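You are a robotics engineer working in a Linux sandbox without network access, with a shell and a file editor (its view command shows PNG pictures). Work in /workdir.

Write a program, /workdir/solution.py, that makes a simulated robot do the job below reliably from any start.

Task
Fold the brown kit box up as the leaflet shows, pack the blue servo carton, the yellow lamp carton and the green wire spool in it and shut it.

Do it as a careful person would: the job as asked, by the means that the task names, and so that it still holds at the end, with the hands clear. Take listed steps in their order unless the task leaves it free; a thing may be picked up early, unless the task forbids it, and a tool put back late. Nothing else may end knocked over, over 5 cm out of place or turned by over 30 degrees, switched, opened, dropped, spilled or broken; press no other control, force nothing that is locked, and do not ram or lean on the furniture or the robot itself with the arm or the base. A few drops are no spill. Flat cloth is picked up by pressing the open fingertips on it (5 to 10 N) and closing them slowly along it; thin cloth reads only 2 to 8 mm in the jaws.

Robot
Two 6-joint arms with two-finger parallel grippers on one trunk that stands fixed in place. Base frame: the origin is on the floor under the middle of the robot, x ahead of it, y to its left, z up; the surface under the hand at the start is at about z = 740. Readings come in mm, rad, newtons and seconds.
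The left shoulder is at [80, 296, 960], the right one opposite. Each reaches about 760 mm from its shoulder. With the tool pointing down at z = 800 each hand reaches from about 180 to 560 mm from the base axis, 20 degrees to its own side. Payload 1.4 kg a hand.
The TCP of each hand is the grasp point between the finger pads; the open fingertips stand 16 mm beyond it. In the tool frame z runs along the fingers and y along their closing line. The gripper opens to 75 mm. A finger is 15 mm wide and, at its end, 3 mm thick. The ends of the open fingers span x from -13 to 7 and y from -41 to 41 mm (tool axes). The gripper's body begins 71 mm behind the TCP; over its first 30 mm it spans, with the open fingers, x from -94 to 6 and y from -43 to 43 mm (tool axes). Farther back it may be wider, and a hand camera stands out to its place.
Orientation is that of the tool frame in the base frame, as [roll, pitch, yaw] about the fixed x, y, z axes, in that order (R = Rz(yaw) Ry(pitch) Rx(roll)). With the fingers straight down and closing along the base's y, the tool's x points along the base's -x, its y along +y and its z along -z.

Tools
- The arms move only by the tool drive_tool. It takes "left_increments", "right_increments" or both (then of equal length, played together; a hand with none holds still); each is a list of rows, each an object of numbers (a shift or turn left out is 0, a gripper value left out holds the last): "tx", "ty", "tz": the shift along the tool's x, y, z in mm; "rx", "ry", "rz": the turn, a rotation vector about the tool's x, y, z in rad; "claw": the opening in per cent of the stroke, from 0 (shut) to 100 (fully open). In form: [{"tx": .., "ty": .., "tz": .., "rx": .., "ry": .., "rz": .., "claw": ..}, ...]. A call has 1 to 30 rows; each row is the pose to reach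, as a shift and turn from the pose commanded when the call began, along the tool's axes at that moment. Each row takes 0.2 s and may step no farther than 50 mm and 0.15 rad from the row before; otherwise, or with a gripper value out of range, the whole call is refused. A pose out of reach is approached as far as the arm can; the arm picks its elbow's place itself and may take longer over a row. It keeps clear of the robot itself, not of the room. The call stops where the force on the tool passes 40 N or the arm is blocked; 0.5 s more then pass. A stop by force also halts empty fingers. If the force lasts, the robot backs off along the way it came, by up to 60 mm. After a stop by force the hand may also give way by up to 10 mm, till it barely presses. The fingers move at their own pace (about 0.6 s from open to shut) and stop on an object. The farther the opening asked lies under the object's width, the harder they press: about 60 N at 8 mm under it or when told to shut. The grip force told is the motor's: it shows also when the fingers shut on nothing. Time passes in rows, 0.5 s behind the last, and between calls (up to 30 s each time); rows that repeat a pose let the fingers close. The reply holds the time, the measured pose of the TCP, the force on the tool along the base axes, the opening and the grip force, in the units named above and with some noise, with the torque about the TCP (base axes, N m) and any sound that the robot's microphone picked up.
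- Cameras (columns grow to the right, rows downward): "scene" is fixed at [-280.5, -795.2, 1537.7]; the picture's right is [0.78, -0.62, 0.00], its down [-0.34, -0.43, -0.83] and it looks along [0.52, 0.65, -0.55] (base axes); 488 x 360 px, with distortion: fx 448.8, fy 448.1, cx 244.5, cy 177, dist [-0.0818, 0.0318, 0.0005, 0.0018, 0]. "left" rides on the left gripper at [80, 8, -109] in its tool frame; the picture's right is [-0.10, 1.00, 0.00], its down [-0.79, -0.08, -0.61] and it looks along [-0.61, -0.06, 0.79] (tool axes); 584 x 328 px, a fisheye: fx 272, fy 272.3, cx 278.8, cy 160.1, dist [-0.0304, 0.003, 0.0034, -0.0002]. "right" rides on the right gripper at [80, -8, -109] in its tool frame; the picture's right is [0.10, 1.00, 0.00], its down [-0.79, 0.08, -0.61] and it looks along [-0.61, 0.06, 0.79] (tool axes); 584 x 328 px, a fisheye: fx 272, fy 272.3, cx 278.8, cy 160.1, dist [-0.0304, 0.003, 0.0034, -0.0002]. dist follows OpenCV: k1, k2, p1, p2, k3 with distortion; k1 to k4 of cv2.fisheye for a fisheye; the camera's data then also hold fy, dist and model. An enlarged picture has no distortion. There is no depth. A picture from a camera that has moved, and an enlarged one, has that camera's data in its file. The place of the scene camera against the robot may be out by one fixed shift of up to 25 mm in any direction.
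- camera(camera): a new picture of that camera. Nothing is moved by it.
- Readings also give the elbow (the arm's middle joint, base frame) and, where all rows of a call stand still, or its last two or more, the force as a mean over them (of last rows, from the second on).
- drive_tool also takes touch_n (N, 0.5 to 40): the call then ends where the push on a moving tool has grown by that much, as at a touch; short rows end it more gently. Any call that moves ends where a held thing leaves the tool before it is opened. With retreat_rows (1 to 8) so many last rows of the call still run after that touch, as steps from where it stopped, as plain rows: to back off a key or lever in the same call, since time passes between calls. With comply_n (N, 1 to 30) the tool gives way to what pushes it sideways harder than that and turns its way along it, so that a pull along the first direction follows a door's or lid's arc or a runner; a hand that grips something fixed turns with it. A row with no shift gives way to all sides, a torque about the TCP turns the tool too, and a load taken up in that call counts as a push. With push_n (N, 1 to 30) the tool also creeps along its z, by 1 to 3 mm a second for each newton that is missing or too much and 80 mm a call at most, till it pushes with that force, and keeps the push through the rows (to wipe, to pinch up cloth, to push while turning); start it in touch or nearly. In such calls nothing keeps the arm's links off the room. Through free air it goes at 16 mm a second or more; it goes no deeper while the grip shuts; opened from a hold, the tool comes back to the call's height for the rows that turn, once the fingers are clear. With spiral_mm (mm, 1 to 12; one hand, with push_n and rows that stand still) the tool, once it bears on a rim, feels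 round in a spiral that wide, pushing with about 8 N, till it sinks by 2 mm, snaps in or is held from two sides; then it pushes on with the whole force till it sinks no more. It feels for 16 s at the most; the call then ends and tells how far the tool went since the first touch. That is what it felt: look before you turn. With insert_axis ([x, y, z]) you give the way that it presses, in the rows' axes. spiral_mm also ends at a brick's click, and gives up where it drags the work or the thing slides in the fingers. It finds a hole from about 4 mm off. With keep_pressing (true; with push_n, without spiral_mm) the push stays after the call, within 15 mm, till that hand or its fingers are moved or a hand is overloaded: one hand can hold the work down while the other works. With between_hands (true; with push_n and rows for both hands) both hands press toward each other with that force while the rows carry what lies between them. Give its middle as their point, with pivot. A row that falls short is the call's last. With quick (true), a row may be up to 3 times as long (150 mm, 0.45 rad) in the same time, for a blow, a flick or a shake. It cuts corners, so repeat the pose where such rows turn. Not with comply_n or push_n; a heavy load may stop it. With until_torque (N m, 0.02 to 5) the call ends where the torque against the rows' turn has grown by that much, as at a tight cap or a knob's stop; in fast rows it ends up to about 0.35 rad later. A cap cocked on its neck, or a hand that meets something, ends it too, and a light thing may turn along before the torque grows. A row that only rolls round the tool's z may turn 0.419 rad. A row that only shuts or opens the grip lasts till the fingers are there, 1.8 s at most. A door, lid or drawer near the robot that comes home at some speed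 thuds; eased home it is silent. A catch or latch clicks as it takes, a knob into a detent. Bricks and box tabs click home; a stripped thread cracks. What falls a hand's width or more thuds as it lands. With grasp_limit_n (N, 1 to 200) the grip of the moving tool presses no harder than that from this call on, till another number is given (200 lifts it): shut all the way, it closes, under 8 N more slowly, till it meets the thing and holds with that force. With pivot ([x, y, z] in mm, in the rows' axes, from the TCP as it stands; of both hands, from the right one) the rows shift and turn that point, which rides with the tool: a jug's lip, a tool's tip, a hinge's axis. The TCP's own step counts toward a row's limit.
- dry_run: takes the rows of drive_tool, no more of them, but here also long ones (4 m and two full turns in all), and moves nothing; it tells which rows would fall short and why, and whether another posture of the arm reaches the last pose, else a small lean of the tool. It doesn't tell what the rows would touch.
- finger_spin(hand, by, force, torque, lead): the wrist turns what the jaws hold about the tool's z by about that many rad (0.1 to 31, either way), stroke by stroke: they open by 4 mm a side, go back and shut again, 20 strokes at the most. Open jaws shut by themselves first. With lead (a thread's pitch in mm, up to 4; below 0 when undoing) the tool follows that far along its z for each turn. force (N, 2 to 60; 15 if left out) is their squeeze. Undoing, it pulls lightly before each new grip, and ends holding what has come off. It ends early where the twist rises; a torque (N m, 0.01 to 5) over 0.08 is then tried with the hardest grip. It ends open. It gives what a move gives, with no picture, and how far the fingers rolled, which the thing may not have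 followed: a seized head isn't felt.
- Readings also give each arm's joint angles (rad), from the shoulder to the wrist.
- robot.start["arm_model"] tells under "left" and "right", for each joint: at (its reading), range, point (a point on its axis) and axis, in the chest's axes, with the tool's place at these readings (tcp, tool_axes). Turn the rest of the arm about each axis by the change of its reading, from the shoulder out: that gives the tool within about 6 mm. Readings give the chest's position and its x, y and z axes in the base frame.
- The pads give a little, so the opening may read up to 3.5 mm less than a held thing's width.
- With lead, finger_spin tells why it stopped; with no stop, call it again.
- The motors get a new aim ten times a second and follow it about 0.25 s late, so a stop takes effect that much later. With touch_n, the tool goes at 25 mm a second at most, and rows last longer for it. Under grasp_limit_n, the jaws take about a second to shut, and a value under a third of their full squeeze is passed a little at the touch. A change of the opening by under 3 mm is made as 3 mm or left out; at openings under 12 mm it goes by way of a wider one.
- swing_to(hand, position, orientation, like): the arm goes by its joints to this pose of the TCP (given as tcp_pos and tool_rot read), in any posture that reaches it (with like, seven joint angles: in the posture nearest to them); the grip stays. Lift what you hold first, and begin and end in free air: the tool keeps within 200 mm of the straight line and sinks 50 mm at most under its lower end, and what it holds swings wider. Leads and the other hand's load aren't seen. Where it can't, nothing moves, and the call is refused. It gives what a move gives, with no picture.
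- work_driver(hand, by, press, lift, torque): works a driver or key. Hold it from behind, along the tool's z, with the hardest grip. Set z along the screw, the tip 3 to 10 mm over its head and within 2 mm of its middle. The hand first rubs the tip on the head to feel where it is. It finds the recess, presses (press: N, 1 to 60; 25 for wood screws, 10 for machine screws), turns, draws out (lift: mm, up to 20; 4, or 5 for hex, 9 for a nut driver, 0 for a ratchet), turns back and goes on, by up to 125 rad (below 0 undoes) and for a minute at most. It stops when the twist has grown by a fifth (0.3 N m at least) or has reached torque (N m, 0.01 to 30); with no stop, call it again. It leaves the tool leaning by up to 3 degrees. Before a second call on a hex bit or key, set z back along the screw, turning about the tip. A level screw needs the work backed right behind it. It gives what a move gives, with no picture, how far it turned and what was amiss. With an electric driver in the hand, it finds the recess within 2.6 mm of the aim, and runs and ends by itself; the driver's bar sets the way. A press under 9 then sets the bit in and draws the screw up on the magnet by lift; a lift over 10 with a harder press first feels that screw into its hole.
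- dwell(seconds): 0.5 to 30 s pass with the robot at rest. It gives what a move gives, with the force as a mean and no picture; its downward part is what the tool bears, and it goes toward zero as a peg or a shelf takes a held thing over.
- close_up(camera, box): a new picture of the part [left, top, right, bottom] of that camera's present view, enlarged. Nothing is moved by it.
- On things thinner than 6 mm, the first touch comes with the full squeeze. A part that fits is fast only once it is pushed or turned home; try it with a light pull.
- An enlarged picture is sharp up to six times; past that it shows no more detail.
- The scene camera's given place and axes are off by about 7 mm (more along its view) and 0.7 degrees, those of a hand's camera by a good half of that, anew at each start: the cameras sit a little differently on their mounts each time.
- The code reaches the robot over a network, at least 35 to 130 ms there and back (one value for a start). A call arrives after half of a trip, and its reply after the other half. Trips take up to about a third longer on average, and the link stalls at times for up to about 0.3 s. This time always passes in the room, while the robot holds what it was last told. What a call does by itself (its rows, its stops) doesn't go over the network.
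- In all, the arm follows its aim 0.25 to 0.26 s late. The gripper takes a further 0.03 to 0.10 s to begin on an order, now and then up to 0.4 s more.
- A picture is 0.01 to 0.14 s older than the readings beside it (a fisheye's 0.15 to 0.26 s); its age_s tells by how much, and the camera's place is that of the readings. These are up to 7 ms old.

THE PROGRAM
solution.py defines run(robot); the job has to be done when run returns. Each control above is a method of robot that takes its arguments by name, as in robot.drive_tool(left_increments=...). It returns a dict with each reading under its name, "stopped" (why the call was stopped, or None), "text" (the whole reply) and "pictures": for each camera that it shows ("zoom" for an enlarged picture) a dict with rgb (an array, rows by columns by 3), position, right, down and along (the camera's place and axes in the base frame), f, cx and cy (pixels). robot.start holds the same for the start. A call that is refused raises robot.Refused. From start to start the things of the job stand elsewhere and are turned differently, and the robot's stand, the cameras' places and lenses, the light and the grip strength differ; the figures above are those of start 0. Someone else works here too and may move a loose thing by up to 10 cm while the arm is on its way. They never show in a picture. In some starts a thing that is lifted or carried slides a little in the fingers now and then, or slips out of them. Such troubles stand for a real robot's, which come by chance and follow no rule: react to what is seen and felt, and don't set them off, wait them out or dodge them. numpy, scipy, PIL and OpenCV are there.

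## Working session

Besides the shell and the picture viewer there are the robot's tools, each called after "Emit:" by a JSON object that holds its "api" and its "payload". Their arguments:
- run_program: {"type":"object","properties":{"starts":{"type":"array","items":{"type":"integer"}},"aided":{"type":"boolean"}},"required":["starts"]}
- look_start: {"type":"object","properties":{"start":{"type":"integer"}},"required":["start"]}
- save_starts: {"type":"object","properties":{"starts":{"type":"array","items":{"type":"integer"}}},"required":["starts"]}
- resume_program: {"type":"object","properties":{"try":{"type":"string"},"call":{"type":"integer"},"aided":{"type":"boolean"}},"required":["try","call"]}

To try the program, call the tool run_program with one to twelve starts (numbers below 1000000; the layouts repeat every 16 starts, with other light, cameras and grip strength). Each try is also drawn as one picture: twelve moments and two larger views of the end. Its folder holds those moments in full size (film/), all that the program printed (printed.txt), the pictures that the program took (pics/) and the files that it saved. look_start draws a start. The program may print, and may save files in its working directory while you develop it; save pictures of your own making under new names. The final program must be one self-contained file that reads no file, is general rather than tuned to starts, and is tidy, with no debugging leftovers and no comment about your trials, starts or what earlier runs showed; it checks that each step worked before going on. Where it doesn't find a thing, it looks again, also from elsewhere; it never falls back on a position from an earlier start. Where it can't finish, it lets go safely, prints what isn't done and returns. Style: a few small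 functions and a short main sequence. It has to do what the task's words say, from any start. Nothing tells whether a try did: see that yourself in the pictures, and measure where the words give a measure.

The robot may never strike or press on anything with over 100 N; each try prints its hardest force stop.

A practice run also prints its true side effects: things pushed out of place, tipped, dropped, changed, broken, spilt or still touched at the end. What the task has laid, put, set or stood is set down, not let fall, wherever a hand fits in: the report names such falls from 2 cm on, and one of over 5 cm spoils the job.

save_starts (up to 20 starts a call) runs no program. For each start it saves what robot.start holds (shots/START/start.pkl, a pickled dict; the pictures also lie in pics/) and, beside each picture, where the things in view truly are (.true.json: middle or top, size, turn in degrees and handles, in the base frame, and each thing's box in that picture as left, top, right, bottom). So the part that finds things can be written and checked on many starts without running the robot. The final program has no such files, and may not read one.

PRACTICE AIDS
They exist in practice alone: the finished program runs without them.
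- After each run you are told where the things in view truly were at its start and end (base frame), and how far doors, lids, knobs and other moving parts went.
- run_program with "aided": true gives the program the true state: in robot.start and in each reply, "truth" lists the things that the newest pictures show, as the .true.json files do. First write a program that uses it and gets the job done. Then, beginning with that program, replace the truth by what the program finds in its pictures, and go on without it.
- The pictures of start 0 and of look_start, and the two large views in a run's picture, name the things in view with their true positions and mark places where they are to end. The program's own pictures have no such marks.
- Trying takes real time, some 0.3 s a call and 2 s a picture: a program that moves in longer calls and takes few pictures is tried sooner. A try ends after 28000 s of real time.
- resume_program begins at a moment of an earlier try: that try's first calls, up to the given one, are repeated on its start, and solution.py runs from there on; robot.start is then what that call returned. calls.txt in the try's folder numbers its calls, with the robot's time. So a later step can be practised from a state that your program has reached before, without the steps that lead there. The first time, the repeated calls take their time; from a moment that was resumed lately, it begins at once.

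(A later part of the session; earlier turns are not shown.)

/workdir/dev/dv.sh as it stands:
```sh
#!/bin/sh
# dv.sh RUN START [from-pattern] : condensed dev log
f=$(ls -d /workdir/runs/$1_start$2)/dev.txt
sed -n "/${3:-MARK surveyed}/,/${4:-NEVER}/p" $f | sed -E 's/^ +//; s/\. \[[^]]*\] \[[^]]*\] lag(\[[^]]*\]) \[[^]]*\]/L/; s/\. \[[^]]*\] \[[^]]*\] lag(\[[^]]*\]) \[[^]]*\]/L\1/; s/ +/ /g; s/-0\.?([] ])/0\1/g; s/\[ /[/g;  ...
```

```bash
cd /workdir/dev; cat p3_box.py | head -60
```

```text
# ---------------------------------------------------------------- the box

CARD = 3.0


def strip(*half):
    """A panel that is symmetric about the blank's long axis, from its right half."""
    return [*half, *[(-x, y) for x, y in half[::-1]]]


# Name: parent, a point on the crease, the way from the crease into the flat panel, outline. The box frame lies
# under the middle of the base, with x toward the right side and y toward the lid.
PANELS = {
    "base": (None, (0, 0), (1, 0), strip((91.5, -81.5), (91.5, 81.5))),
    "front wall": ("base", (0, -81.5), (0, -1), strip((92.2, -129.5), (92.2, -81.5))),
    "wall top": ("front wall", (0, -129.5), (0, -1), strip((88.6, -136.4), (89, -129.5))),
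    "inner wall": ("wall top", (0, -136.4), (0, -1),
                   strip((33, -182.1), (35, -185.2), (65, -185.2), (67, -182.1), (85.9, -182.1), (88.6, -136.4))),
    "back wall": ("base", (0, 81.5), (0, 1), strip((91.4, 81.5), (91.4, 130))),
    "lid": ("back wall", (0, 130), (0, 1), strip((87.4, 130), (87.4, 282.8))),
    "lid flap": ("lid", (0, 282.8), (0, 1), strip((82, 282.8), (70.4, 322.7))),
}
for word, s in (("right", 1), ("left", -1)):
    for name, parent, crease, way, outline in (
            ("side", "base", (91.5, 0), (1, 0), [(91.5, -78.4), (139.5, -78.4), (139.5, 78.4), (91.5, 78.4)]),
            ("front ear", word + " side", (116, -78.4), (0, -1),
             [(95.1, -137.8), (127.6, -137.8), (137.6, -117.7), (137.6, -78.4), (95.1, -78.4)]),
            ("back ear", word + " side", (116, 78.4), (0, 1),
             [(94.8, 78.4), (137.5, 78.4), (137.5, 114.1), (127.4, 134.2), (94.8, 134.2)]),
            ("lid wing", "lid", (87.4, 220), (1, 0), [(87.4, 136.1), (95.3, 138.5), (103.7, 144.2), (112.4, 154.4), (120.4, 167.4),
                                                      (126.8, 180.8), (126.8, 260.8), (87.4, 276.2)])):
        PANELS[f"{word} {name}"] = (parent, (s * crease[0], crease[1]), (s * way[0], way[1]), [(s * x, y) for x, y in outline[::s]])


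def crease_frame(name):
    """A panel's frame in the flat blank: x from its crease into it, y along the crease, z out of its inner face."""
    _, point, way, _ = PANELS[name]
    return frame((*point, CARD / 2), np.c_[(*way, 0), np.cross(Z, (*way, 0)), Z])


CREASES = list(PANELS)[1:]
JOINTS = {name: (inv(crease_frame(parent)) if parent else np.eye(4)) @ crease_frame(name) for name, (parent, *_) in PANELS.items()}
OUTLINES = {name: apply(inv(crease_frame(name)), [(x, y, CARD / 2) for x, y in PANELS[name][3]]) for name in PANELS}
BOUNDS = {name: (points.min(0) - CARD / 2 * Z, points.max(0) + CARD / 2 * Z) for name, points in OUTLINES.items()}


class Box:
    """Where the box stands and how far each crease is folded, in degrees."""

    def __init__(self, pose, angles=None):
        self.pose, self.angles = pose, {**dict.fromkeys(PANELS, 0.0), **(angles or {})}

    def folded(self, angles):
        return Box(self.pose, {**self.angles, **angles})

    def at(self, pose):
        return Box(pose, self.angles)
```

```bash
cd /workdir/dev; ./dv.sh 074 27 "MARK raised" "MARK wings" | cut -c1-260; cat p8_pack.py
```

```text
MARK raised 1436.4 (404,-63,185) fw90 wt90 iw90 bw42 l23 lf29 rs90 rfe90 rbe95 ls90 lfe90 lbe91
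TWIST right lid wing 154
plan (404,-63,185) -inf None way [[424.0, 5.0, 56.0]]
SLIDE [10. 34. -65.] right side right 0.89
see116 r t1472 81/19 (405,-64,186) T (406,-63,185)  ;. pinched right side [9.3 -5.1 0] [-0.05, -0.22, -0.97] w2  ;. carried w2 
see117 r t1484 77/4 (412,-26,121) T (414,-24,121) 
SLIDE [12. 30. -65.] left side right 0.93
see118 r t1488 139/18 (412,-26,121) T (414,-24,121)  ;. pinched left side [16.5 -28.5 -1.] [0.04, -0.01, -1.0] w2  ;. carried w2 
see119 r t1502 56/44 (426,3,56) bw39 T (422,-6,56) | amiss bw rs lfe
plan (426,3,56) -0.28 left
see120 r t1506 111/12 (421,-6,56) T (422,-6,56) 
TROUBLE the holding hand came down on something
ASTRAY right [-47.6 -19.2 -47.6 0. -10.6 2.5] True
see121 r t1518 17/140 (423,-6,56) bw49 l26 T (419,-38,52) bw38 l20 | amiss wt iw bw rs ls lbe llw
see122 r t1521 7/91 (422,-5,56) T (419,-38,52) l20 | amiss wt rs rbe rlw ls lbe
see123 l t1533 79/12 (417,-40,52) T (419,-38,52) | amiss iw
TWIST right lid wing 154
plan (417,-40,52) -0.06 left
see124 r t1540 124/11 (418,-39,53) T (419,-38,52)  ;hold right [-39.2 -17.8 4.2] [0.29, 0.17, -0.94]
see125 l t1546 92/33 (418,-38,52) T (419,-38,52) | amiss iw ;work left [[-0.87, 0.26, 0.42], [-0.49, -0.45, -0.74], [120.54, 167.68, 109.93]] ;. pinched [26.1 -12.4 0] [-0.5 -0.9 0.] [23.1 -10.7 0.4] w2 wt93 iw86 ;. held w2 wt93 iw86 lf16 rlw150
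see126 l t1574 177/18 (418,-38,53) lf21 T (419,-38,52) | amiss iw
TWIST left lid wing 154
plan (418,-38,53) -inf None way [[442.0, -20.0, 131.0]]
SLIDE [12. 9. 39.] left side right 0.96
see127 r t1588 149/19 (418,-38,53) T (419,-38,52) | amiss iw ;. pinched left side [10. -44.5 1.7] [0.04, -0.02, -1.0] w2 wt93 iw87 ;. carried w2 wt93 iw87
see128 r t1601 74/6 (429,-33,92) T (430,-33,91) 
SLIDE [13. 12. 39.] right side left 0.95
see129 l t1611 122/4 (429,-34,92) T (430,-33,91)  ;. pinched right side [8.8 -13.5 0.6] [-0.03, -0.04, -1.0] w2 wt92 iw87 ;. carried w2 wt92 iw87
see130 l t1623 110/4 (438,-18,131) T (442,-17,131) 
plan (438,-18,131) 0.19 right
see131 l t1627 145/18 (440,-17,131) T (442,-17,131)  ;hold left [41.9 -7.4 3.] [-0.3, 0.17, -0.94]
see132 r t1633 102/25 (437,-18,131) T (442,-17,131)  ;work right [[0.84, 0.28, 0.46], [0.54, -0.44, -0.72], [-121.52, 182.2, 132.49]] ;. pinched [26.3 -14.9 0] [-0.5 0.8 0.] [25.8 -16.9 -0.2] w2 wt92 iw87 ;. held w2 wt92 iw87 bw35 lf2 llw152
see133 r t1661 147/14 (439,-18,131) lf12 T (441,-17,131) | amiss iw
TWIST lid flap 108
plan (439,-18,131) -inf None way [[449.0, -27.0, 105.0]]
SLIDE [11. -10. -26.] right side left 0.97
see134 l t1681 114/14 (440,-19,131) T (441,-17,131)  ;. pinched right side [8.5 -15.4 2.7] [-0.05, 0.04, -1.0] w2 wt92 iw87 ;. carried w2 wt92 iw87
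see135 l t1694 173/26 (447,-24,104) T (448,-23,104) | amiss iw
plan (447,-24,104) 0.24 left
see136 r t1704 74/1 (447,-22,104) T (448,-23,104)  ;hold right [-35.1 -40.2 4.7] [-0.08, -0.15, -0.98]
see137 l t1714 37/8 (447,-21,104) T (448,-23,104)  ;work left [[0.6, -0.28, -0.75], [-0.8, -0.21, -0.56], [-2.68, 211.15, 186.69]] ;. pinched [19.7 16.1 0] [-0.6 0.8 0.] [18.6 16.9 0.1] w2 wt92 iw87 ;. held w2 wt92 iw87 l24 lf107
see138 l t1734 246/48 (445,-24,104) lf57 T (448,-22,104) | amiss iw
MARK wings 1736.8 (445,-24,104) fw90 wt90 iw90 bw35 l23 lf57 rs90 rfe90 rbe94 rlw88 ls90 lfe90 lbe91 llw89


# ---------------------------------------------------------------- the items

SLOTS = {"blue servo carton": (-42, 40, 0), "yellow lamp carton": (38, 38, 0), "green wire spool": (0, -26, 0)}
LIFTS, HOVER = np.array([28, 60, 110, 175]), frame(-80 * Z)


class Transfer(NamedTuple):
    """How a hand takes an item somewhere: along which of its axes the jaws close, the grasp in its frame,
    the item's and the tool's poses along the table, and the lift."""
    merit: float = -np.inf
    hand: Hand = None
    axis: int = 1
    grasp: np.ndarray = None
    way: np.ndarray = None
    tools: np.ndarray = None
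    lift: float = 0


def size_of(rig, name):
    return rig.things[name].high - rig.things[name].low


def leeway(rig, name, poses):
    """How far an item at these poses keeps from the box's walls and from where its wings and its flap come down."""
    x, y, _ = np.moveaxis(apply(inv(rig.box.pose) @ poses, outline(name, size_of(rig, name))), -1, 0)
    return np.minimum(83 - abs(x), np.minimum(y + 64, 77 - y)).min(-1)


def headroom(rig, poses, lift):
    """How far an item that is lifted from these poses keeps from the lid and the leaflet."""
    tall = [rig.things["leaflet"], *(rig.box.blocks()[name] for name in (*BACK[1:], *WINGS))]
    return distances(tall, poses[..., :3, 3] + np.multiply.outer(lift + 10, Z)).min(-1) - 48


def look_for(hand, name):
    """Find an item from where the hand is, or else from elsewhere; True if the hand could stay. Well inside the box it counts as packed."""
    rig, views = hand.rig, [hand.view()]
    log_view(hand, views[0], None)
    rig.things[name] = seek(rig, name, lambda views: find_item(rig, name, views[-1:]), views)
    if rig.locked and leeway(rig, name, rig.things[name].pose) > 0:
        rig.packed[name] = inv(rig.box.pose) @ rig.things[name].pose
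    return len(views) == 1


def look_between_jaws(hand, name):
    """An item as it shows between the jaws; as it was last seen if they hide too much of it."""
    view = hand.view()
    log_view(hand, view, None)
    return find_item(hand.rig, name, [view], 14) or hand.rig.things[name]


def offset_of(name, seen, planned):
    """The shift and the turn from one place of an item to another."""
    return apply(seen.pose, seen.high * Z) - apply(planned.pose, planned.high * Z), ((yaw_of(seen.pose) - yaw_of(planned.pose) + 90) % 180 - 90) * ("carton" in name)


def grasps(rig, name, axis):
    """Tool poses in an item's frame as the open jaws come to it and once they have squared it up, the turn that it makes, and the cost."""
    carton, (width, length, height) = "carton" in name, size_of(rig, name)[[axis, 1 - axis, 2]]
    shares = rig.random.normal(0, np.linspace(0.2, 1.2, 9000), (4, 9000)).clip(-1, 1)
    skew, tilt, lean, along = shares * np.array([35 * axis, 47, 6 + 8 * axis, length / 2 - 14] if carton else [0, 46, 6, 0])[:, None]
    skew = skew if carton else rig.random.uniform(-180, 180, len(skew))
    middle = level(0, 0, 90 - 90 * axis) @ frame(np.c_[along, 0 * along, height / 2 - 1 + abs(tilt) / 15 + abs(lean) / 3])
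    square = frame(rotation=rot(Y, tilt) @ rot(Z, rig.random.choice((0, 180), len(tilt))) @ DOWN) @ frame((1, 0, -10))
    cost = abs(tilt) / 60 + abs(lean) / 25 + carton * (skew / 20) ** 2 + abs(along) / 30 + 12 / (77 - width)
    return middle @ frame(rotation=rot(Z, skew) @ rot(X, lean)) @ square, middle @ square, skew, cost


def best_transfer(hand, name, axis, spots, judge):
    """The best way for a hand to take an item to one of the spots; the judge gives their cost."""
    rig, start, size = hand.rig, hand.rig.things[name].pose, size_of(hand.rig, name)
    taken, held, skew, cost = grasps(rig, name, axis)
    picks = [Stage(rig.box, start @ taken @ back, min(size[axis] + 28, 75)) for back in (HOVER, np.eye(4))]
    found, ease = hand.shortlist(picks, [name, "table", "base"], cost)
    if not len(found):
        return Transfer()
    k = rig.random.integers(len(found), size=len(spots))
    n, turn, lift = found[k], rig.random.uniform(-150, 150, len(spots)), rig.random.choice(LIFTS[1:], len(spots))
    first = np.c_[np.tile(start[:2, 3], (len(n), 1)), yaw_of(start) + skew[n]]
    way = level(*np.moveaxis(np.linspace(first, np.c_[spots, first[:, 2] + turn], 7), -1, 0), start[2, 3])
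    others = [block for other, block in rig.things.items() if other in ITEMS and other != name]
    crowded = (15 - distances(others, apply(way[-1], outline(name, size))).min((-1, -2))).clip(0)
    cost = judge(way[-1]) + cost[n] + 1 - ease[k] + abs(turn) / 500 + (lift - LIFTS[1]) / 80 + crowded / 10
    keep = (cost < np.inf) & (crowded < 9) & (headroom(rig, way[1:], lift).min(0) > 0)
    n, way, lift, cost = n[keep], way[:, keep], lift[keep], cost[keep]
    tools = np.array([start @ taken[n], *way[1:] @ held[n]])
    stages = [Stage(rig.box, poses, size[axis]) for poses in frame(np.outer(lift, Z)) @ tools]
    stages += [Stage(rig.box, tools[-1] @ back, min(size[axis] + 14, 75)) for back in (np.eye(4), HOVER)]
    found, ease = hand.shortlist(stages, [name, "table", "base"], cost)
    return next((Transfer(own - cost[k], hand, axis, taken[n[k]], way[:, k], tools[:, k], lift[k]) for k, own in zip(found, ease)), Transfer())


def pick(hand, name, grasp, width):
    """Grip an item, after a look from above and one with the jaws round it; False if it no longer lies as planned."""
    rig, planned, wide = hand.rig, hand.rig.things[name], min(width + 28, 75)
    hand.other.park()
    hand.travel(planned.pose @ grasp @ HOVER, 75)
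    stayed = look_for(hand, name)
    shift, turn = offset_of(name, rig.things[name], planned)
    if not stayed or norm(shift) > 15 or abs(turn) > 12 or name in rig.packed:
        return False
    pose = frame(shift) @ planned.pose @ level(0, 0, turn) @ grasp
    if hand.drive(hand.plan(frame(30 * Z) @ pose, wide) + hand.plan(pose, step=8)):
        shift, turn = offset_of(name, look_between_jaws(hand, name), rig.things[name])
        print('  close', shift, round(turn), (hand.pose() - pose)[:3, 3])
        if norm(shift) < 12 and abs(turn) < 15 and (hand.pose() - pose)[2, 3] < 7:
            hand.drive(linger(hand.plan(pose, 0), 7), 20)
            trace(hand, 'grasped')
            if -7 < hand.opening() - width < 10:
                return True
    hand.drive(linger(hand.plan(hand.goal, wide), 2) + hand.plan(frame(30 * Z) @ pose) + hand.plan(pose @ HOVER))
    look_for(hand, name)
    return False


def lower(hand, tool):
    """Lower a held item bit by bit; False if it comes down on something too early."""
    for height in (30, 10):
        if hand.goal[2, 3] > tool[2, 3] + height and not (hand.move(frame(height * Z) @ tool, grip=20) and (hand.pose() - hand.goal)[2, 3] < 8):
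            return False
    return True


def set_down(hand, name, place, tool):
    """Set a held item on its place, let it go and look where it lies."""
    rig = hand.rig
    hand.drive(linger(hand.plan(tool, step=5), 1), 20)
    trace(hand, f'set {(hand.pose() - tool)[:3, 3]}')
    rig.things[name] = rig.things[name]._replace(pose=place)
    hand.drive(linger(hand.plan(tool, min(hand.opening() + 13, 75)), 2) + hand.plan(tool @ HOVER) + hand.plan(hand.goal, 75))
    if leeway(rig, name, place) > 0:
        confirm(hand)
    look_for(hand, name)


def lowest_way(plan, name):
    """The tool's poses along a transfer, each lifted no higher than it has to be."""
    rig, lifts = plan.hand.rig, np.full(len(plan.way), plan.lift)
    blocks = [block for other, block in {**rig.things, **rig.box.blocks()}.items() if other not in (name, "table", "base")]
    for lift in LIFTS[LIFTS < plan.lift][::-1]:
        room = (plan.hand.clearance(frame(lift * Z) @ plan.tools, size_of(rig, name)[plan.axis], rig.box, [name, "table"]) - 15, headroom(rig, plan.way, lift),
                distances(blocks, apply(frame(lift * Z) @ plan.way, outline(name, size_of(rig, name)))).min((1, 2)) - 25)
        lifts[minimum_filter1d(np.min(room, 0), 3) > 0] = lift
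    return frame(np.outer(lifts, Z)) @ plan.tools


def transfer(rig, name, spots, judge, least=-np.inf):
    """Pick an item up, carry it as low as can be and set it down at one of the spots; False if no plan has the least merit.

    If the way or the spot turns out not to be free, the item is taken back."""
    plans = [best_transfer(hand, name, axis, spots, judge) for hand in rig.hands for axis in ((0, 1) if "carton" in name else (1,))]
    _, hand, axis, grasp, way, tools, _ = plan = max(plans, key=lambda plan: plan.merit)
    print('TRANSFER', name, round(plan.merit, 2), hand and (hand.side, axis, int(plan.lift), grasp[:3, [2, 3]].T.round(2).tolist(), where(way[-1])))
    if plan.merit > least and pick(hand, name, grasp, size_of(rig, name)[axis]):
        slip = (look_between_jaws(hand, name).pose - hand.pose() @ inv(grasp))[:3, 3] @ way[0, :3, 1 - axis]
        print('  slip', round(slip, 1))
        tools[:, :3, 3] -= np.clip(slip, -20, 20) * way[:, :3, 1 - axis]
        tools[0] = hand.goal
        path = lowest_way(plan, name)
        if hand.move(*path, grip=20) and (leeway(rig, name, way[-1]) < 0 or unmoved(hand)) and lower(hand, tools[-1]):
            set_down(hand, name, way[-1], tools[-1])
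        elif hand.opening() > size_of(rig, name)[axis] - 7:
            hand.move(*path[norm(path - hand.goal, axis=(1, 2)).argmin()::-1], frame(10 * Z) @ tools[0], grip=20)
            set_down(hand, name, way[0], tools[0])
            raise Trouble(f"the {name} could not be carried to its place")
        else:
            hand.let_go()
            look_for(hand, name)
    return plan.merit > least


def set_on_table(rig, name, cost_of):
    """Set an item down on a free spot of the table; False if no hand can."""
    def judge(poses):
        points = poses[:, :3, 3]
        blocks = [block for other, block in {**rig.things, **rig.box.blocks()}.items() if other not in (name, "table")]
        free = np.minimum(distances(blocks, points + 10 * Z).min(-1), rig.inland(points) + 15)
        return np.where(free > 65, cost_of(points[:, :2]) + (100 - free).clip(0) / 100, np.inf)

    return transfer(rig, name, rig.random.uniform((220, -450), (650, 450), (9000, 2)), judge)


def clear_round(rig, spot, but):
    """Put the loose item that lies nearest to a spot aside, away from there and from the box; it joins those that are left out."""
    def cost_of(spots):
        return (380 - np.minimum(norm(spots - spot[:2], axis=1), norm(spots - rig.box.pose[:2, 3], axis=1))).clip(0) / 100

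    for cost, name in sorted(((cost_of(rig.things[name].pose[None, :2, 3])[0], name) for name in ITEMS), reverse=True):
        if cost > 0.5 and name not in (*but, *rig.packed) and set_on_table(rig, name, cost_of):
            but.append(name)
            return True
    return False


def turn_aside(rig):
    """Slide the box such that its lid is toward the robot and bars the way to neither side."""
    places = STATIONS["lid flap"] + rig.random.normal(0, (30, 50, 15), (20, 3))
    ways = open_ways(rig)
    return any(all(slide(rig, place) for place in way[1:]) for way in (way_to(rig, ways, place) for place in places) if way)


def pack(rig, name):
    """Put an item into its corner of the box; one that lies badly for that is first fetched to the hand in front of the box."""
    def judge(poses):
        room, later = leeway(rig, name, poses), [slot for other, slot in slots.items() if other not in (name, *rig.packed)]
        spare = distances([Block(pose, *rig.things[name][1:]) for pose in poses], np.array([*later, 1e4 * X]))
        return np.where(room > 6, (12 - room).clip(0) / 15 + (46 - spare).clip(0).sum(0) / 8, np.inf)

    slots = {item: apply(rig.box.pose, slot) for item, slot in SLOTS.items()}
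    packer = min((hand.chain.base for hand in rig.hands), key=lambda base: base @ rig.box.pose[:2, 1])
    inside, place = slots[name][:2] + rig.random.normal(0, 17, (9000, 2)), rig.things[name].pose[:3, 3]
    if not (transfer(rig, name, inside, judge, -4 if norm(place[:2] - packer) > 520 else -np.inf)
            or set_on_table(rig, name, lambda spots: abs(norm(spots - packer, axis=1) - 380) / 100)
            or transfer(rig, name, inside, judge) or clear_round(rig, place, [name]) or turn_aside(rig)):
        raise Trouble(f"the {name} is out of reach")
```

```bash
cd /workdir/dev; sed -n '1,/MARK surveyed/p' ../runs/074_start20/dev.txt | cut -c1-200; ./dv.sh 074 20 "MARK surveyed" "MARK sides" | cut -c1-200; cat p5_survey.py
```

```text
first [ 418.5 -336.9] -143.0 [ 343.5 -163.4] 98.0
    see0 nothing
    see1 nothing
    see2 nothing
    see3 nothing
    see4 nothing
    see5 nothing
    see6 nothing
    see7 nothing
    see8 nothing
    see9 nothing
    see10 nothing
    see11 nothing
    see12 nothing
    see13 nothing
adjust 7 (349,-179,99) [-0.3  0.   0.   0.   0.   0.   0.   0.   0.   0.   0.   0.  -0.2 -6.4  0.4 -1.5 -0.   0.   3.2] [1.4 1.2 3.  1.2 0.6 0.9 1.3]
adjust 14 (348,-174,99) [-0.3 -0.2 -0.1 -0.1  1.3 -1.9 -3.9  2.  -4.6 -0.1  0.   0.  -0.2 -6.4  0.3 -1.5 -2.   4.6  3.2] [0.8 1.  1.1 1.1 0.9 1.4 1.8 1.3 1.1 3.  1.1 0.7 1.  1.4]
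leaflet [ 455.9 -342.5] -145.0
item blue servo carton 2 (551,76,2) 22.0 9.8 0 ([555.0, 88.0, 751.0], 178.0, 0)
item blue servo carton 1 (547,80,356) 22.0 0.8 7 ([555.0, 88.0, 751.0], 178.0, 0)
item yellow lamp carton 2 (605,-69,281) 20.0 1.4 0 ([606.0, -60.0, 750.0], -84.0, 0)
item green wire spool 2 (449,24,339) 22.0 5.0 0 ([462.0, 25.0, 751.0], 73.0, 0)
edge (237,0,306)
MARK surveyed 84.0 (348,-174,99) 

MARK surveyed 84.0 (348,-174,99) 
PRY left side
plan (348,-174,99) 1.0 right
see14 r t90 99/1 (347,-175,99) T (353,-169,99)  ;along 0.0 lean 0 side 1 tilt 42 ;. squeezed w66  ;. tilted w50 ls38
see15 r t107 131/13 (346,-171,99) ls26 T (351,-165,99) 
TURN left side
plan (346,-171,99) -0.12 right
see16 r t111 100/8 (346,-171,99) T (351,-165,99)  ;. pinched left side [36.7 -43. -7.8] [0.34, 0.03, -0.94] w3 ls65 ;. carried w3 ls69
see17 r t126 109/11 (348,-167,99) T (353,-163,98) 
PUSH left side 155
plan (348,-167,99) 0.33 right
see18 l t137 110/16 (347,-168,98) T (353,-163,98)  ;hold left [60.5 32. 2.3] [-0.15, 0.09, -0.98]
see19 r t143 66/4 (347,-168,98) T (353,-163,98)  ;work right [[-0.0, 1.0, -0.0], [0.34, 0.0, -0.94], [-138.62, 1.0, 29.15]]
L 
L 
L ls76
L ls76
L ls97
L ls118
L ls139 lfe-8 lbe-8
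L ls147 lfe-27 lbe-27
L ls154 lfe-51 lbe-51 ;. held ls161 lfe-79 lbe-78
see20 r t168 160/23 (347,-169,98) ls96 lfe-42 lbe-44 T (353,-163,98) lfe-79 
PRY right side
plan (347,-169,98) 1.0 right
see21 r t179 108/8 (347,-168,98) T (353,-163,98) lfe-79  ;along 0.0 lean 0 side -1 tilt 42 ;. squeezed w68 lfe-79 ;. tilted w54 rs57
see22 r t195 124/5 (345,-187,96) rs25 lfe-37 T (351,-182,96) 
TURN right side
plan (345,-187,96) 0.03 right
see23 r t199 110/4 (344,-187,96) T (351,-182,96)  ;. pinched right side [32.2 -31.4 0.8] [-0.3, -0.16, -0.94] w3 rs68 lfe-27 ;. carried w3 rs71 lfe-29
see24 r t212 113/8 (343,-192,96) lfe-31 T (349,-188,96) 
PUSH right side 155
plan (343,-192,96) 0.48 left
see25 r t217 92/2 (343,-193,96) T (349,-188,96)  ;hold right [-29. 36.1 6.1] [-0.0, 0.17, -0.99]
see26 l t224 55/8 (342,-194,96) T (349,-188,96)  ;work left [[-0.43, 0.87, 0.25], [-0.5, 0.0, -0.87], [139.26, 0.87, 30.87]]
L 
L 
L rs74
L rs100
L rs122
L rs140 rfe-9 rbe-9
L rs149 rfe-34 rbe-34
L rs155 rfe-57 rbe-56 ;. held rs160 rfe-75 rbe-75
see27 l t249 164/9 (340,-193,96) rfe-41 rbe-42 T (348,-188,96) 
MARK sides 252.0 (340,-193,96) rs92 rfe-41 rbe-42 ls96 lfe-30 lbe-45


# ---------------------------------------------------------------- surveying the table

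# Points on the leaflet's sheet, across and up from the middle of its foot: its brown drawings, and paper between them.
LEAFLET_LEAN = frame(rotation=rot(X, 62))
DRAWINGS = [(u, v, 0) for u in (-150, -50, 51, 152) for v in (222, 140)] + [(u, 52, 0) for u in (-150, -24, 128)]
PAPER = [(u, v, 0) for u in (-150, -100, -50, 0, 50, 100, 150) for v in (182, 97)] + [(u, 52, 0) for u in (-91, 45, 75, 185)] + [
    (u, v, 0) for u in (-201, 201) for v in (30, 170, 250)] + [(u, 270, 0) for u in (60, 110, 160)]
ITEMS = {"blue servo carton": (60, 42, 22), "yellow lamp carton": (70, 36, 20), "green wire spool": (46, 46, 22)}
CELLS = np.stack([*np.mgrid[100:900:8, -720:720:8], np.full((100, 180), TABLE_Z)], -1)
MIDDLE = level(450, 0, 0, TABLE_Z)
WAYS = (rot(Z, np.arange(0, 360, 15)) @ X)[:, :2].T


def seek(rig, name, find, views):
    """What a function finds in the views; where it finds nothing, the hands look where it last was, then all over the table."""
    for attempt, hand in enumerate(rig.hands * 7):
        found = find(views)
        if found is not None:
            return found
        if name in rig.things and attempt < 4:
            poses, _ = viewpoints(hand, rig.things[name].pose[None, :3, 3], 230, 380, 30)
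        else:
            poses, _ = viewpoints(hand, apply(MIDDLE, rig.random.uniform((-150, -350, 0), (200, 350, 0), (1, 3))), 330, 520, 40)
        poses = poses[(poses[:, 2, 3] > 1030) | ("leaflet" in rig.things)]
        if len(poses):
            hand.travel(poses[(poses @ hand.mount)[:20, 2, 2].argmin()], 75)
            views.append(hand.view())
    raise Trouble(f"the {name} is nowhere to be seen")


def find_leaflet(rig, views, around, spread):
    points, weights = apply(LEAFLET_LEAN, DRAWINGS + PAPER), np.r_[[1.0] * len(DRAWINGS), [-len(DRAWINGS) / len(PAPER)] * len(PAPER)]
    pose = seek(rig, "leaflet", lambda views: locate(rig, views, points, weights, around, spread), views)
    rig.things["leaflet"] = Block(pose @ LEAFLET_LEAN, (-213, 0, -100), (213, 300, 3))
    return pose


def outline(name, size, share=1.0):
    """Points round an item's foot, in a frame under its middle; a share narrows the spool."""
    ring = rot(Z, np.arange(0, 360, 9)) @ X
    return (share * ring if "spool" in name else np.clip(1.5 * ring, -1, 1)) * size / 2


def patch_reach(view, colour, point):
    """How far the patch of a colour round a point reaches in all directions, or nan where an arm or the picture's rim cuts it off."""
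    _, labels = cv2.connectedComponents(cv2.dilate(view.colours[colour].astype(np.uint8), np.ones((5, 5), np.uint8)))
    near = view.read(labels, point + np.c_[(*grid(*[np.arange(-36, 37, 3)] * 2), np.zeros(625))])
    pixels = np.argwhere(np.isin(labels, np.flatnonzero(np.bincount(near, near > 0) > 20)) & view.colours[colour])[:, ::-1]
    if len(pixels) < 60:
        return np.full(WAYS.shape[1], np.nan)
    x, y = pixels[(pixels @ WAYS).argmax(0)].T
    return np.where(cv2.erode(view.clear, np.ones((3, 3), np.uint8))[y, x], (pixels @ WAYS).max(0), np.nan)


def fit_item(rig, name, size, spot, patches):
    """The misfit in mm and the place of an item of this size near a spot, from views with the reach of its patch."""
    foot = outline(name, size, 0.83)
    rims = np.vstack([foot + Z, foot + size * Z])

    def misfit(poses):
        return np.mean([scale * np.nanmean(abs((view.pixels(apply(poses, rims)) @ WAYS).max(-2) - reach), -1) for scale, view, reach in patches], 0)

    pose = search(rig, lambda poses: -misfit(poses), level(*spot[:2], 0, TABLE_Z + CARD / 2), (30, 30, 90), 1000)
    return misfit(pose) + (size[2] != ITEMS[name][2]), Block(pose, -size * (0.5, 0.5, 0), size * (0.5, 0.5, 1))


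def find_item(rig, name, views, hidden=8):
    """An item as it lies, flat or on its side; None where the views do not show it, or hide more of its 24 sides than allowed."""
    colour, cells, last = name.split()[0], CELLS + 12 * Z, rig.things[name].pose if name in rig.things else MIDDLE
    votes = sum(view.read(view.colours[colour], cells) for view in views) / (sum(view.shows(cells) for view in views) + 0.2 * len(views))
    votes = cv2.blur(votes, (7, 7)) * (rig.inland(cells) > -20) / (150 + norm(cells - last[:3, 3], axis=-1))
    sizes = np.array(ITEMS[name])[[[0, 1, 2], [0, 2, 1]]][:1 + ("carton" in name)]
    for _ in range(3):
        if votes.max() < 1e-5:
            break
        spot = cells.reshape(-1, 3)[votes.argmax()]
        votes[norm(cells - spot, axis=-1) < 90] = 0
        patches = [(norm(view.camera[:3, 3] - spot) / view.picture["f"], view, patch_reach(view, colour, spot)) for view in views]
        patches = sorted((patch for patch in patches if np.isnan(patch[2]).sum() <= hidden), key=lambda patch: patch[0] + np.isnan(patch[2]).mean())[:2]
        if patches:
            misfit, block = min((fit_item(rig, name, size, spot, patches) for size in sizes), key=lambda fit: fit[0])
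            print('item', name, len(patches), where(block.pose), block.high[2], misfit.round(1), np.isnan(patches[0][2]).sum(), TRUE.get(name))
            if misfit < 5.5:
                return block
    return None


def table_edge(rig, views):
    """A frame on the table's near edge, with x across the table, from where the views show the dark floor."""
    cells = CELLS[::2, 30:-30:2].reshape(-1, 3)
    votes = np.sign(sum(view.read(2.0 * np.any(list(view.colours.values()), 0) - 1, cells) for view in views))
    return search(rig, lambda poses: (apply(inv(poses), cells)[..., 0] > 0) @ votes, level(250, 0, 0, TABLE_Z), (350, 0, 80), 600)


def far_apart(hand, count):
    """Poses with a good view of the blank, in postures that differ as much as they can."""
    box = hand.rig.box
    poses, q = viewpoints(hand, apply(box.pose, surface(box, 40)), 220, 340, 55)
    told = np.array([np.linalg.slogdet(information(hand.sight(pose), box)[-6:, -6:] + np.eye(6) / 100)[1] for pose in poses[:200]])
    good = np.argsort(-told)[:max(count, len(told) // 3)]
    chosen = list(good[:1])
    while len(chosen) < min(count, len(good)):
        chosen.append(good[norm(q[good, None] - q[chosen], axis=-1).min(1).argmax()])
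    return poses[sorted(chosen, key=lambda n: q[n, 5])]


def shoot_blank(hand):
    """Views of the blank from several postures, each with the arm's reading; the camera's mount is fitted on the way."""
    shots, share = [], 0
    hand.other.park()
    for pose in far_apart(hand, 7):
        hand.travel(pose, 75)
        shots.append((hand, hand.reading(), hand.view()))
        log_view(hand, shots[-1][2], None)
        if share < 0.74:
            fingers = hand.rig.robot.close_up(camera=hand.side, box=[170, 90, 380, 300])["pictures"]["zoom"]
            hand.mount, share = max((hand.mount, share), fit_mount(fingers, hand.mount, hand.opening()), key=lambda fit: fit[1])
    return shots


def fit_blank(view, pose, loose):
    """Fit the flat blank near a pose, and the camera, to a view; None if that fails."""
    fit = None if pose is None else fit_box(view, Box(pose), np.r_[loose[:3], [0.01] * len(CREASES), loose[3:]])
    return fit if fit and fit.beats(70, 2) else None


def adjust(rig, sightings):
    """Fit the arms' errors and the blank's pose to the cameras' poses as seen from the blank; gives each view's misfit."""
    def residual(x):
        for hand, own in zip(rig.hands, x[4:].reshape(2, 9)):
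            hand.chain.correct(np.radians(own[:6]), own[6:], x[3])
        blank, errors = rig.box.pose @ level(*x[:3]), []
        for hand, reading, fit in sightings:
            off = log6(inv(fit.camera) @ fit.box.pose @ inv(blank) @ hand.pose(reading) @ hand.mount)
            doubt = np.linalg.cholesky(fit.covariance[-6:, -6:] + np.diag(np.square(CAMERA_DOUBT)))
            errors.append(np.linalg.solve(doubt, np.r_[off[:3], np.degrees(off[3:])]))
        return np.ravel(errors)

    spread = np.r_[60, 60, 20, 1, [0.3, 0.3, 0.3, 3, 3, 3, 3, 3, 3] * 2]
    x = 0 * spread
    for scale in (15, 5, 2.5):
        x = robust_fit(residual, x, spread, scale, 3, 1)[0]
    misfits = norm(residual(x * spread).reshape(-1, 6), axis=1)
    rig.box = rig.box.at(rig.box.pose @ level(*(x * spread)[:3]))
    print('adjust', len(sightings), where(rig.box.pose), (x * spread)[3:], misfits)
    return misfits


def learn_offsets(rig, shots):
    """Calibrate both arms from their shots; True if enough of these then agree."""
    for slack in (1, 0.4):
        sightings = []
        for hand, reading, view in shots:
            view.camera = hand.pose(reading) @ hand.mount
            pose = locate_box(rig, [view], rig.box, (120, 120, 30)) if slack == 1 else rig.box.pose
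            fit = fit_blank(view, pose, np.r_[0.01, 0.01, 0.01, slack * np.array([25, 25, 25, 5, 5, 5])])
            sightings += [(hand, reading, fit)] * bool(fit)
        misfits = adjust(rig, sightings) if sightings else []
    agreeing = [hand for (hand, *_), misfit in zip(sightings, misfits) if misfit < 6]
    return all(agreeing.count(hand) >= 5 for hand in rig.hands)


def calibrate(rig):
    """Learn the readings' errors from views of the flat blank; gives these views."""
    for _ in range(3):
        shots = [shot for hand in rig.hands for shot in shoot_blank(hand)]
        agreed = learn_offsets(rig, shots)
        for hand in rig.hands:
            hand.goal = hand.pose()
        if agreed:
            return [view for *_, view in shots]
    raise Trouble("the hands cannot be calibrated")


def survey(rig):
    """Find the blank and the leaflet, calibrate the arms, and find the table's edge and the items."""
    picture = rig.robot.start["pictures"]["scene"]
    scene = View(picture, camera_pose(picture), np.vstack([hand.balls() for hand in rig.hands]), table_grey(picture["rgb"]))
    views = [scene, *(hand.view() for hand in rig.hands)]
    rig.box = Box(seek(rig, "box", lambda views: locate_box(rig, views, Box(MIDDLE), (300, 400, 180)), views))
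    fit = fit_blank(scene, locate_box(rig, [scene], rig.box, (120, 120, 30)), (20, 20, 2, 12, 12, 12, 0.7, 0.7, 0.7))
    if fit:
        rig.box, scene.camera = fit.box, fit.camera
    leaflet = find_leaflet(rig, [scene], MIDDLE @ level(100, 0, 0), (450, 650, 180))
    print('first', leaflet[:2, 3], yaw_of(leaflet).round(), rig.box.pose[:2, 3], yaw_of(rig.box.pose).round())
    views = calibrate(rig)
    leaflet = find_leaflet(rig, views, leaflet, (130, 130, 20))
    print('leaflet', leaflet[:2, 3], yaw_of(leaflet).round())
    rig.edge = table_edge(rig, views)
    for name in ITEMS:
        rig.things[name] = seek(rig, name, lambda views: find_item(rig, name, views) or find_item(rig, name, views[-1:]), views)
```

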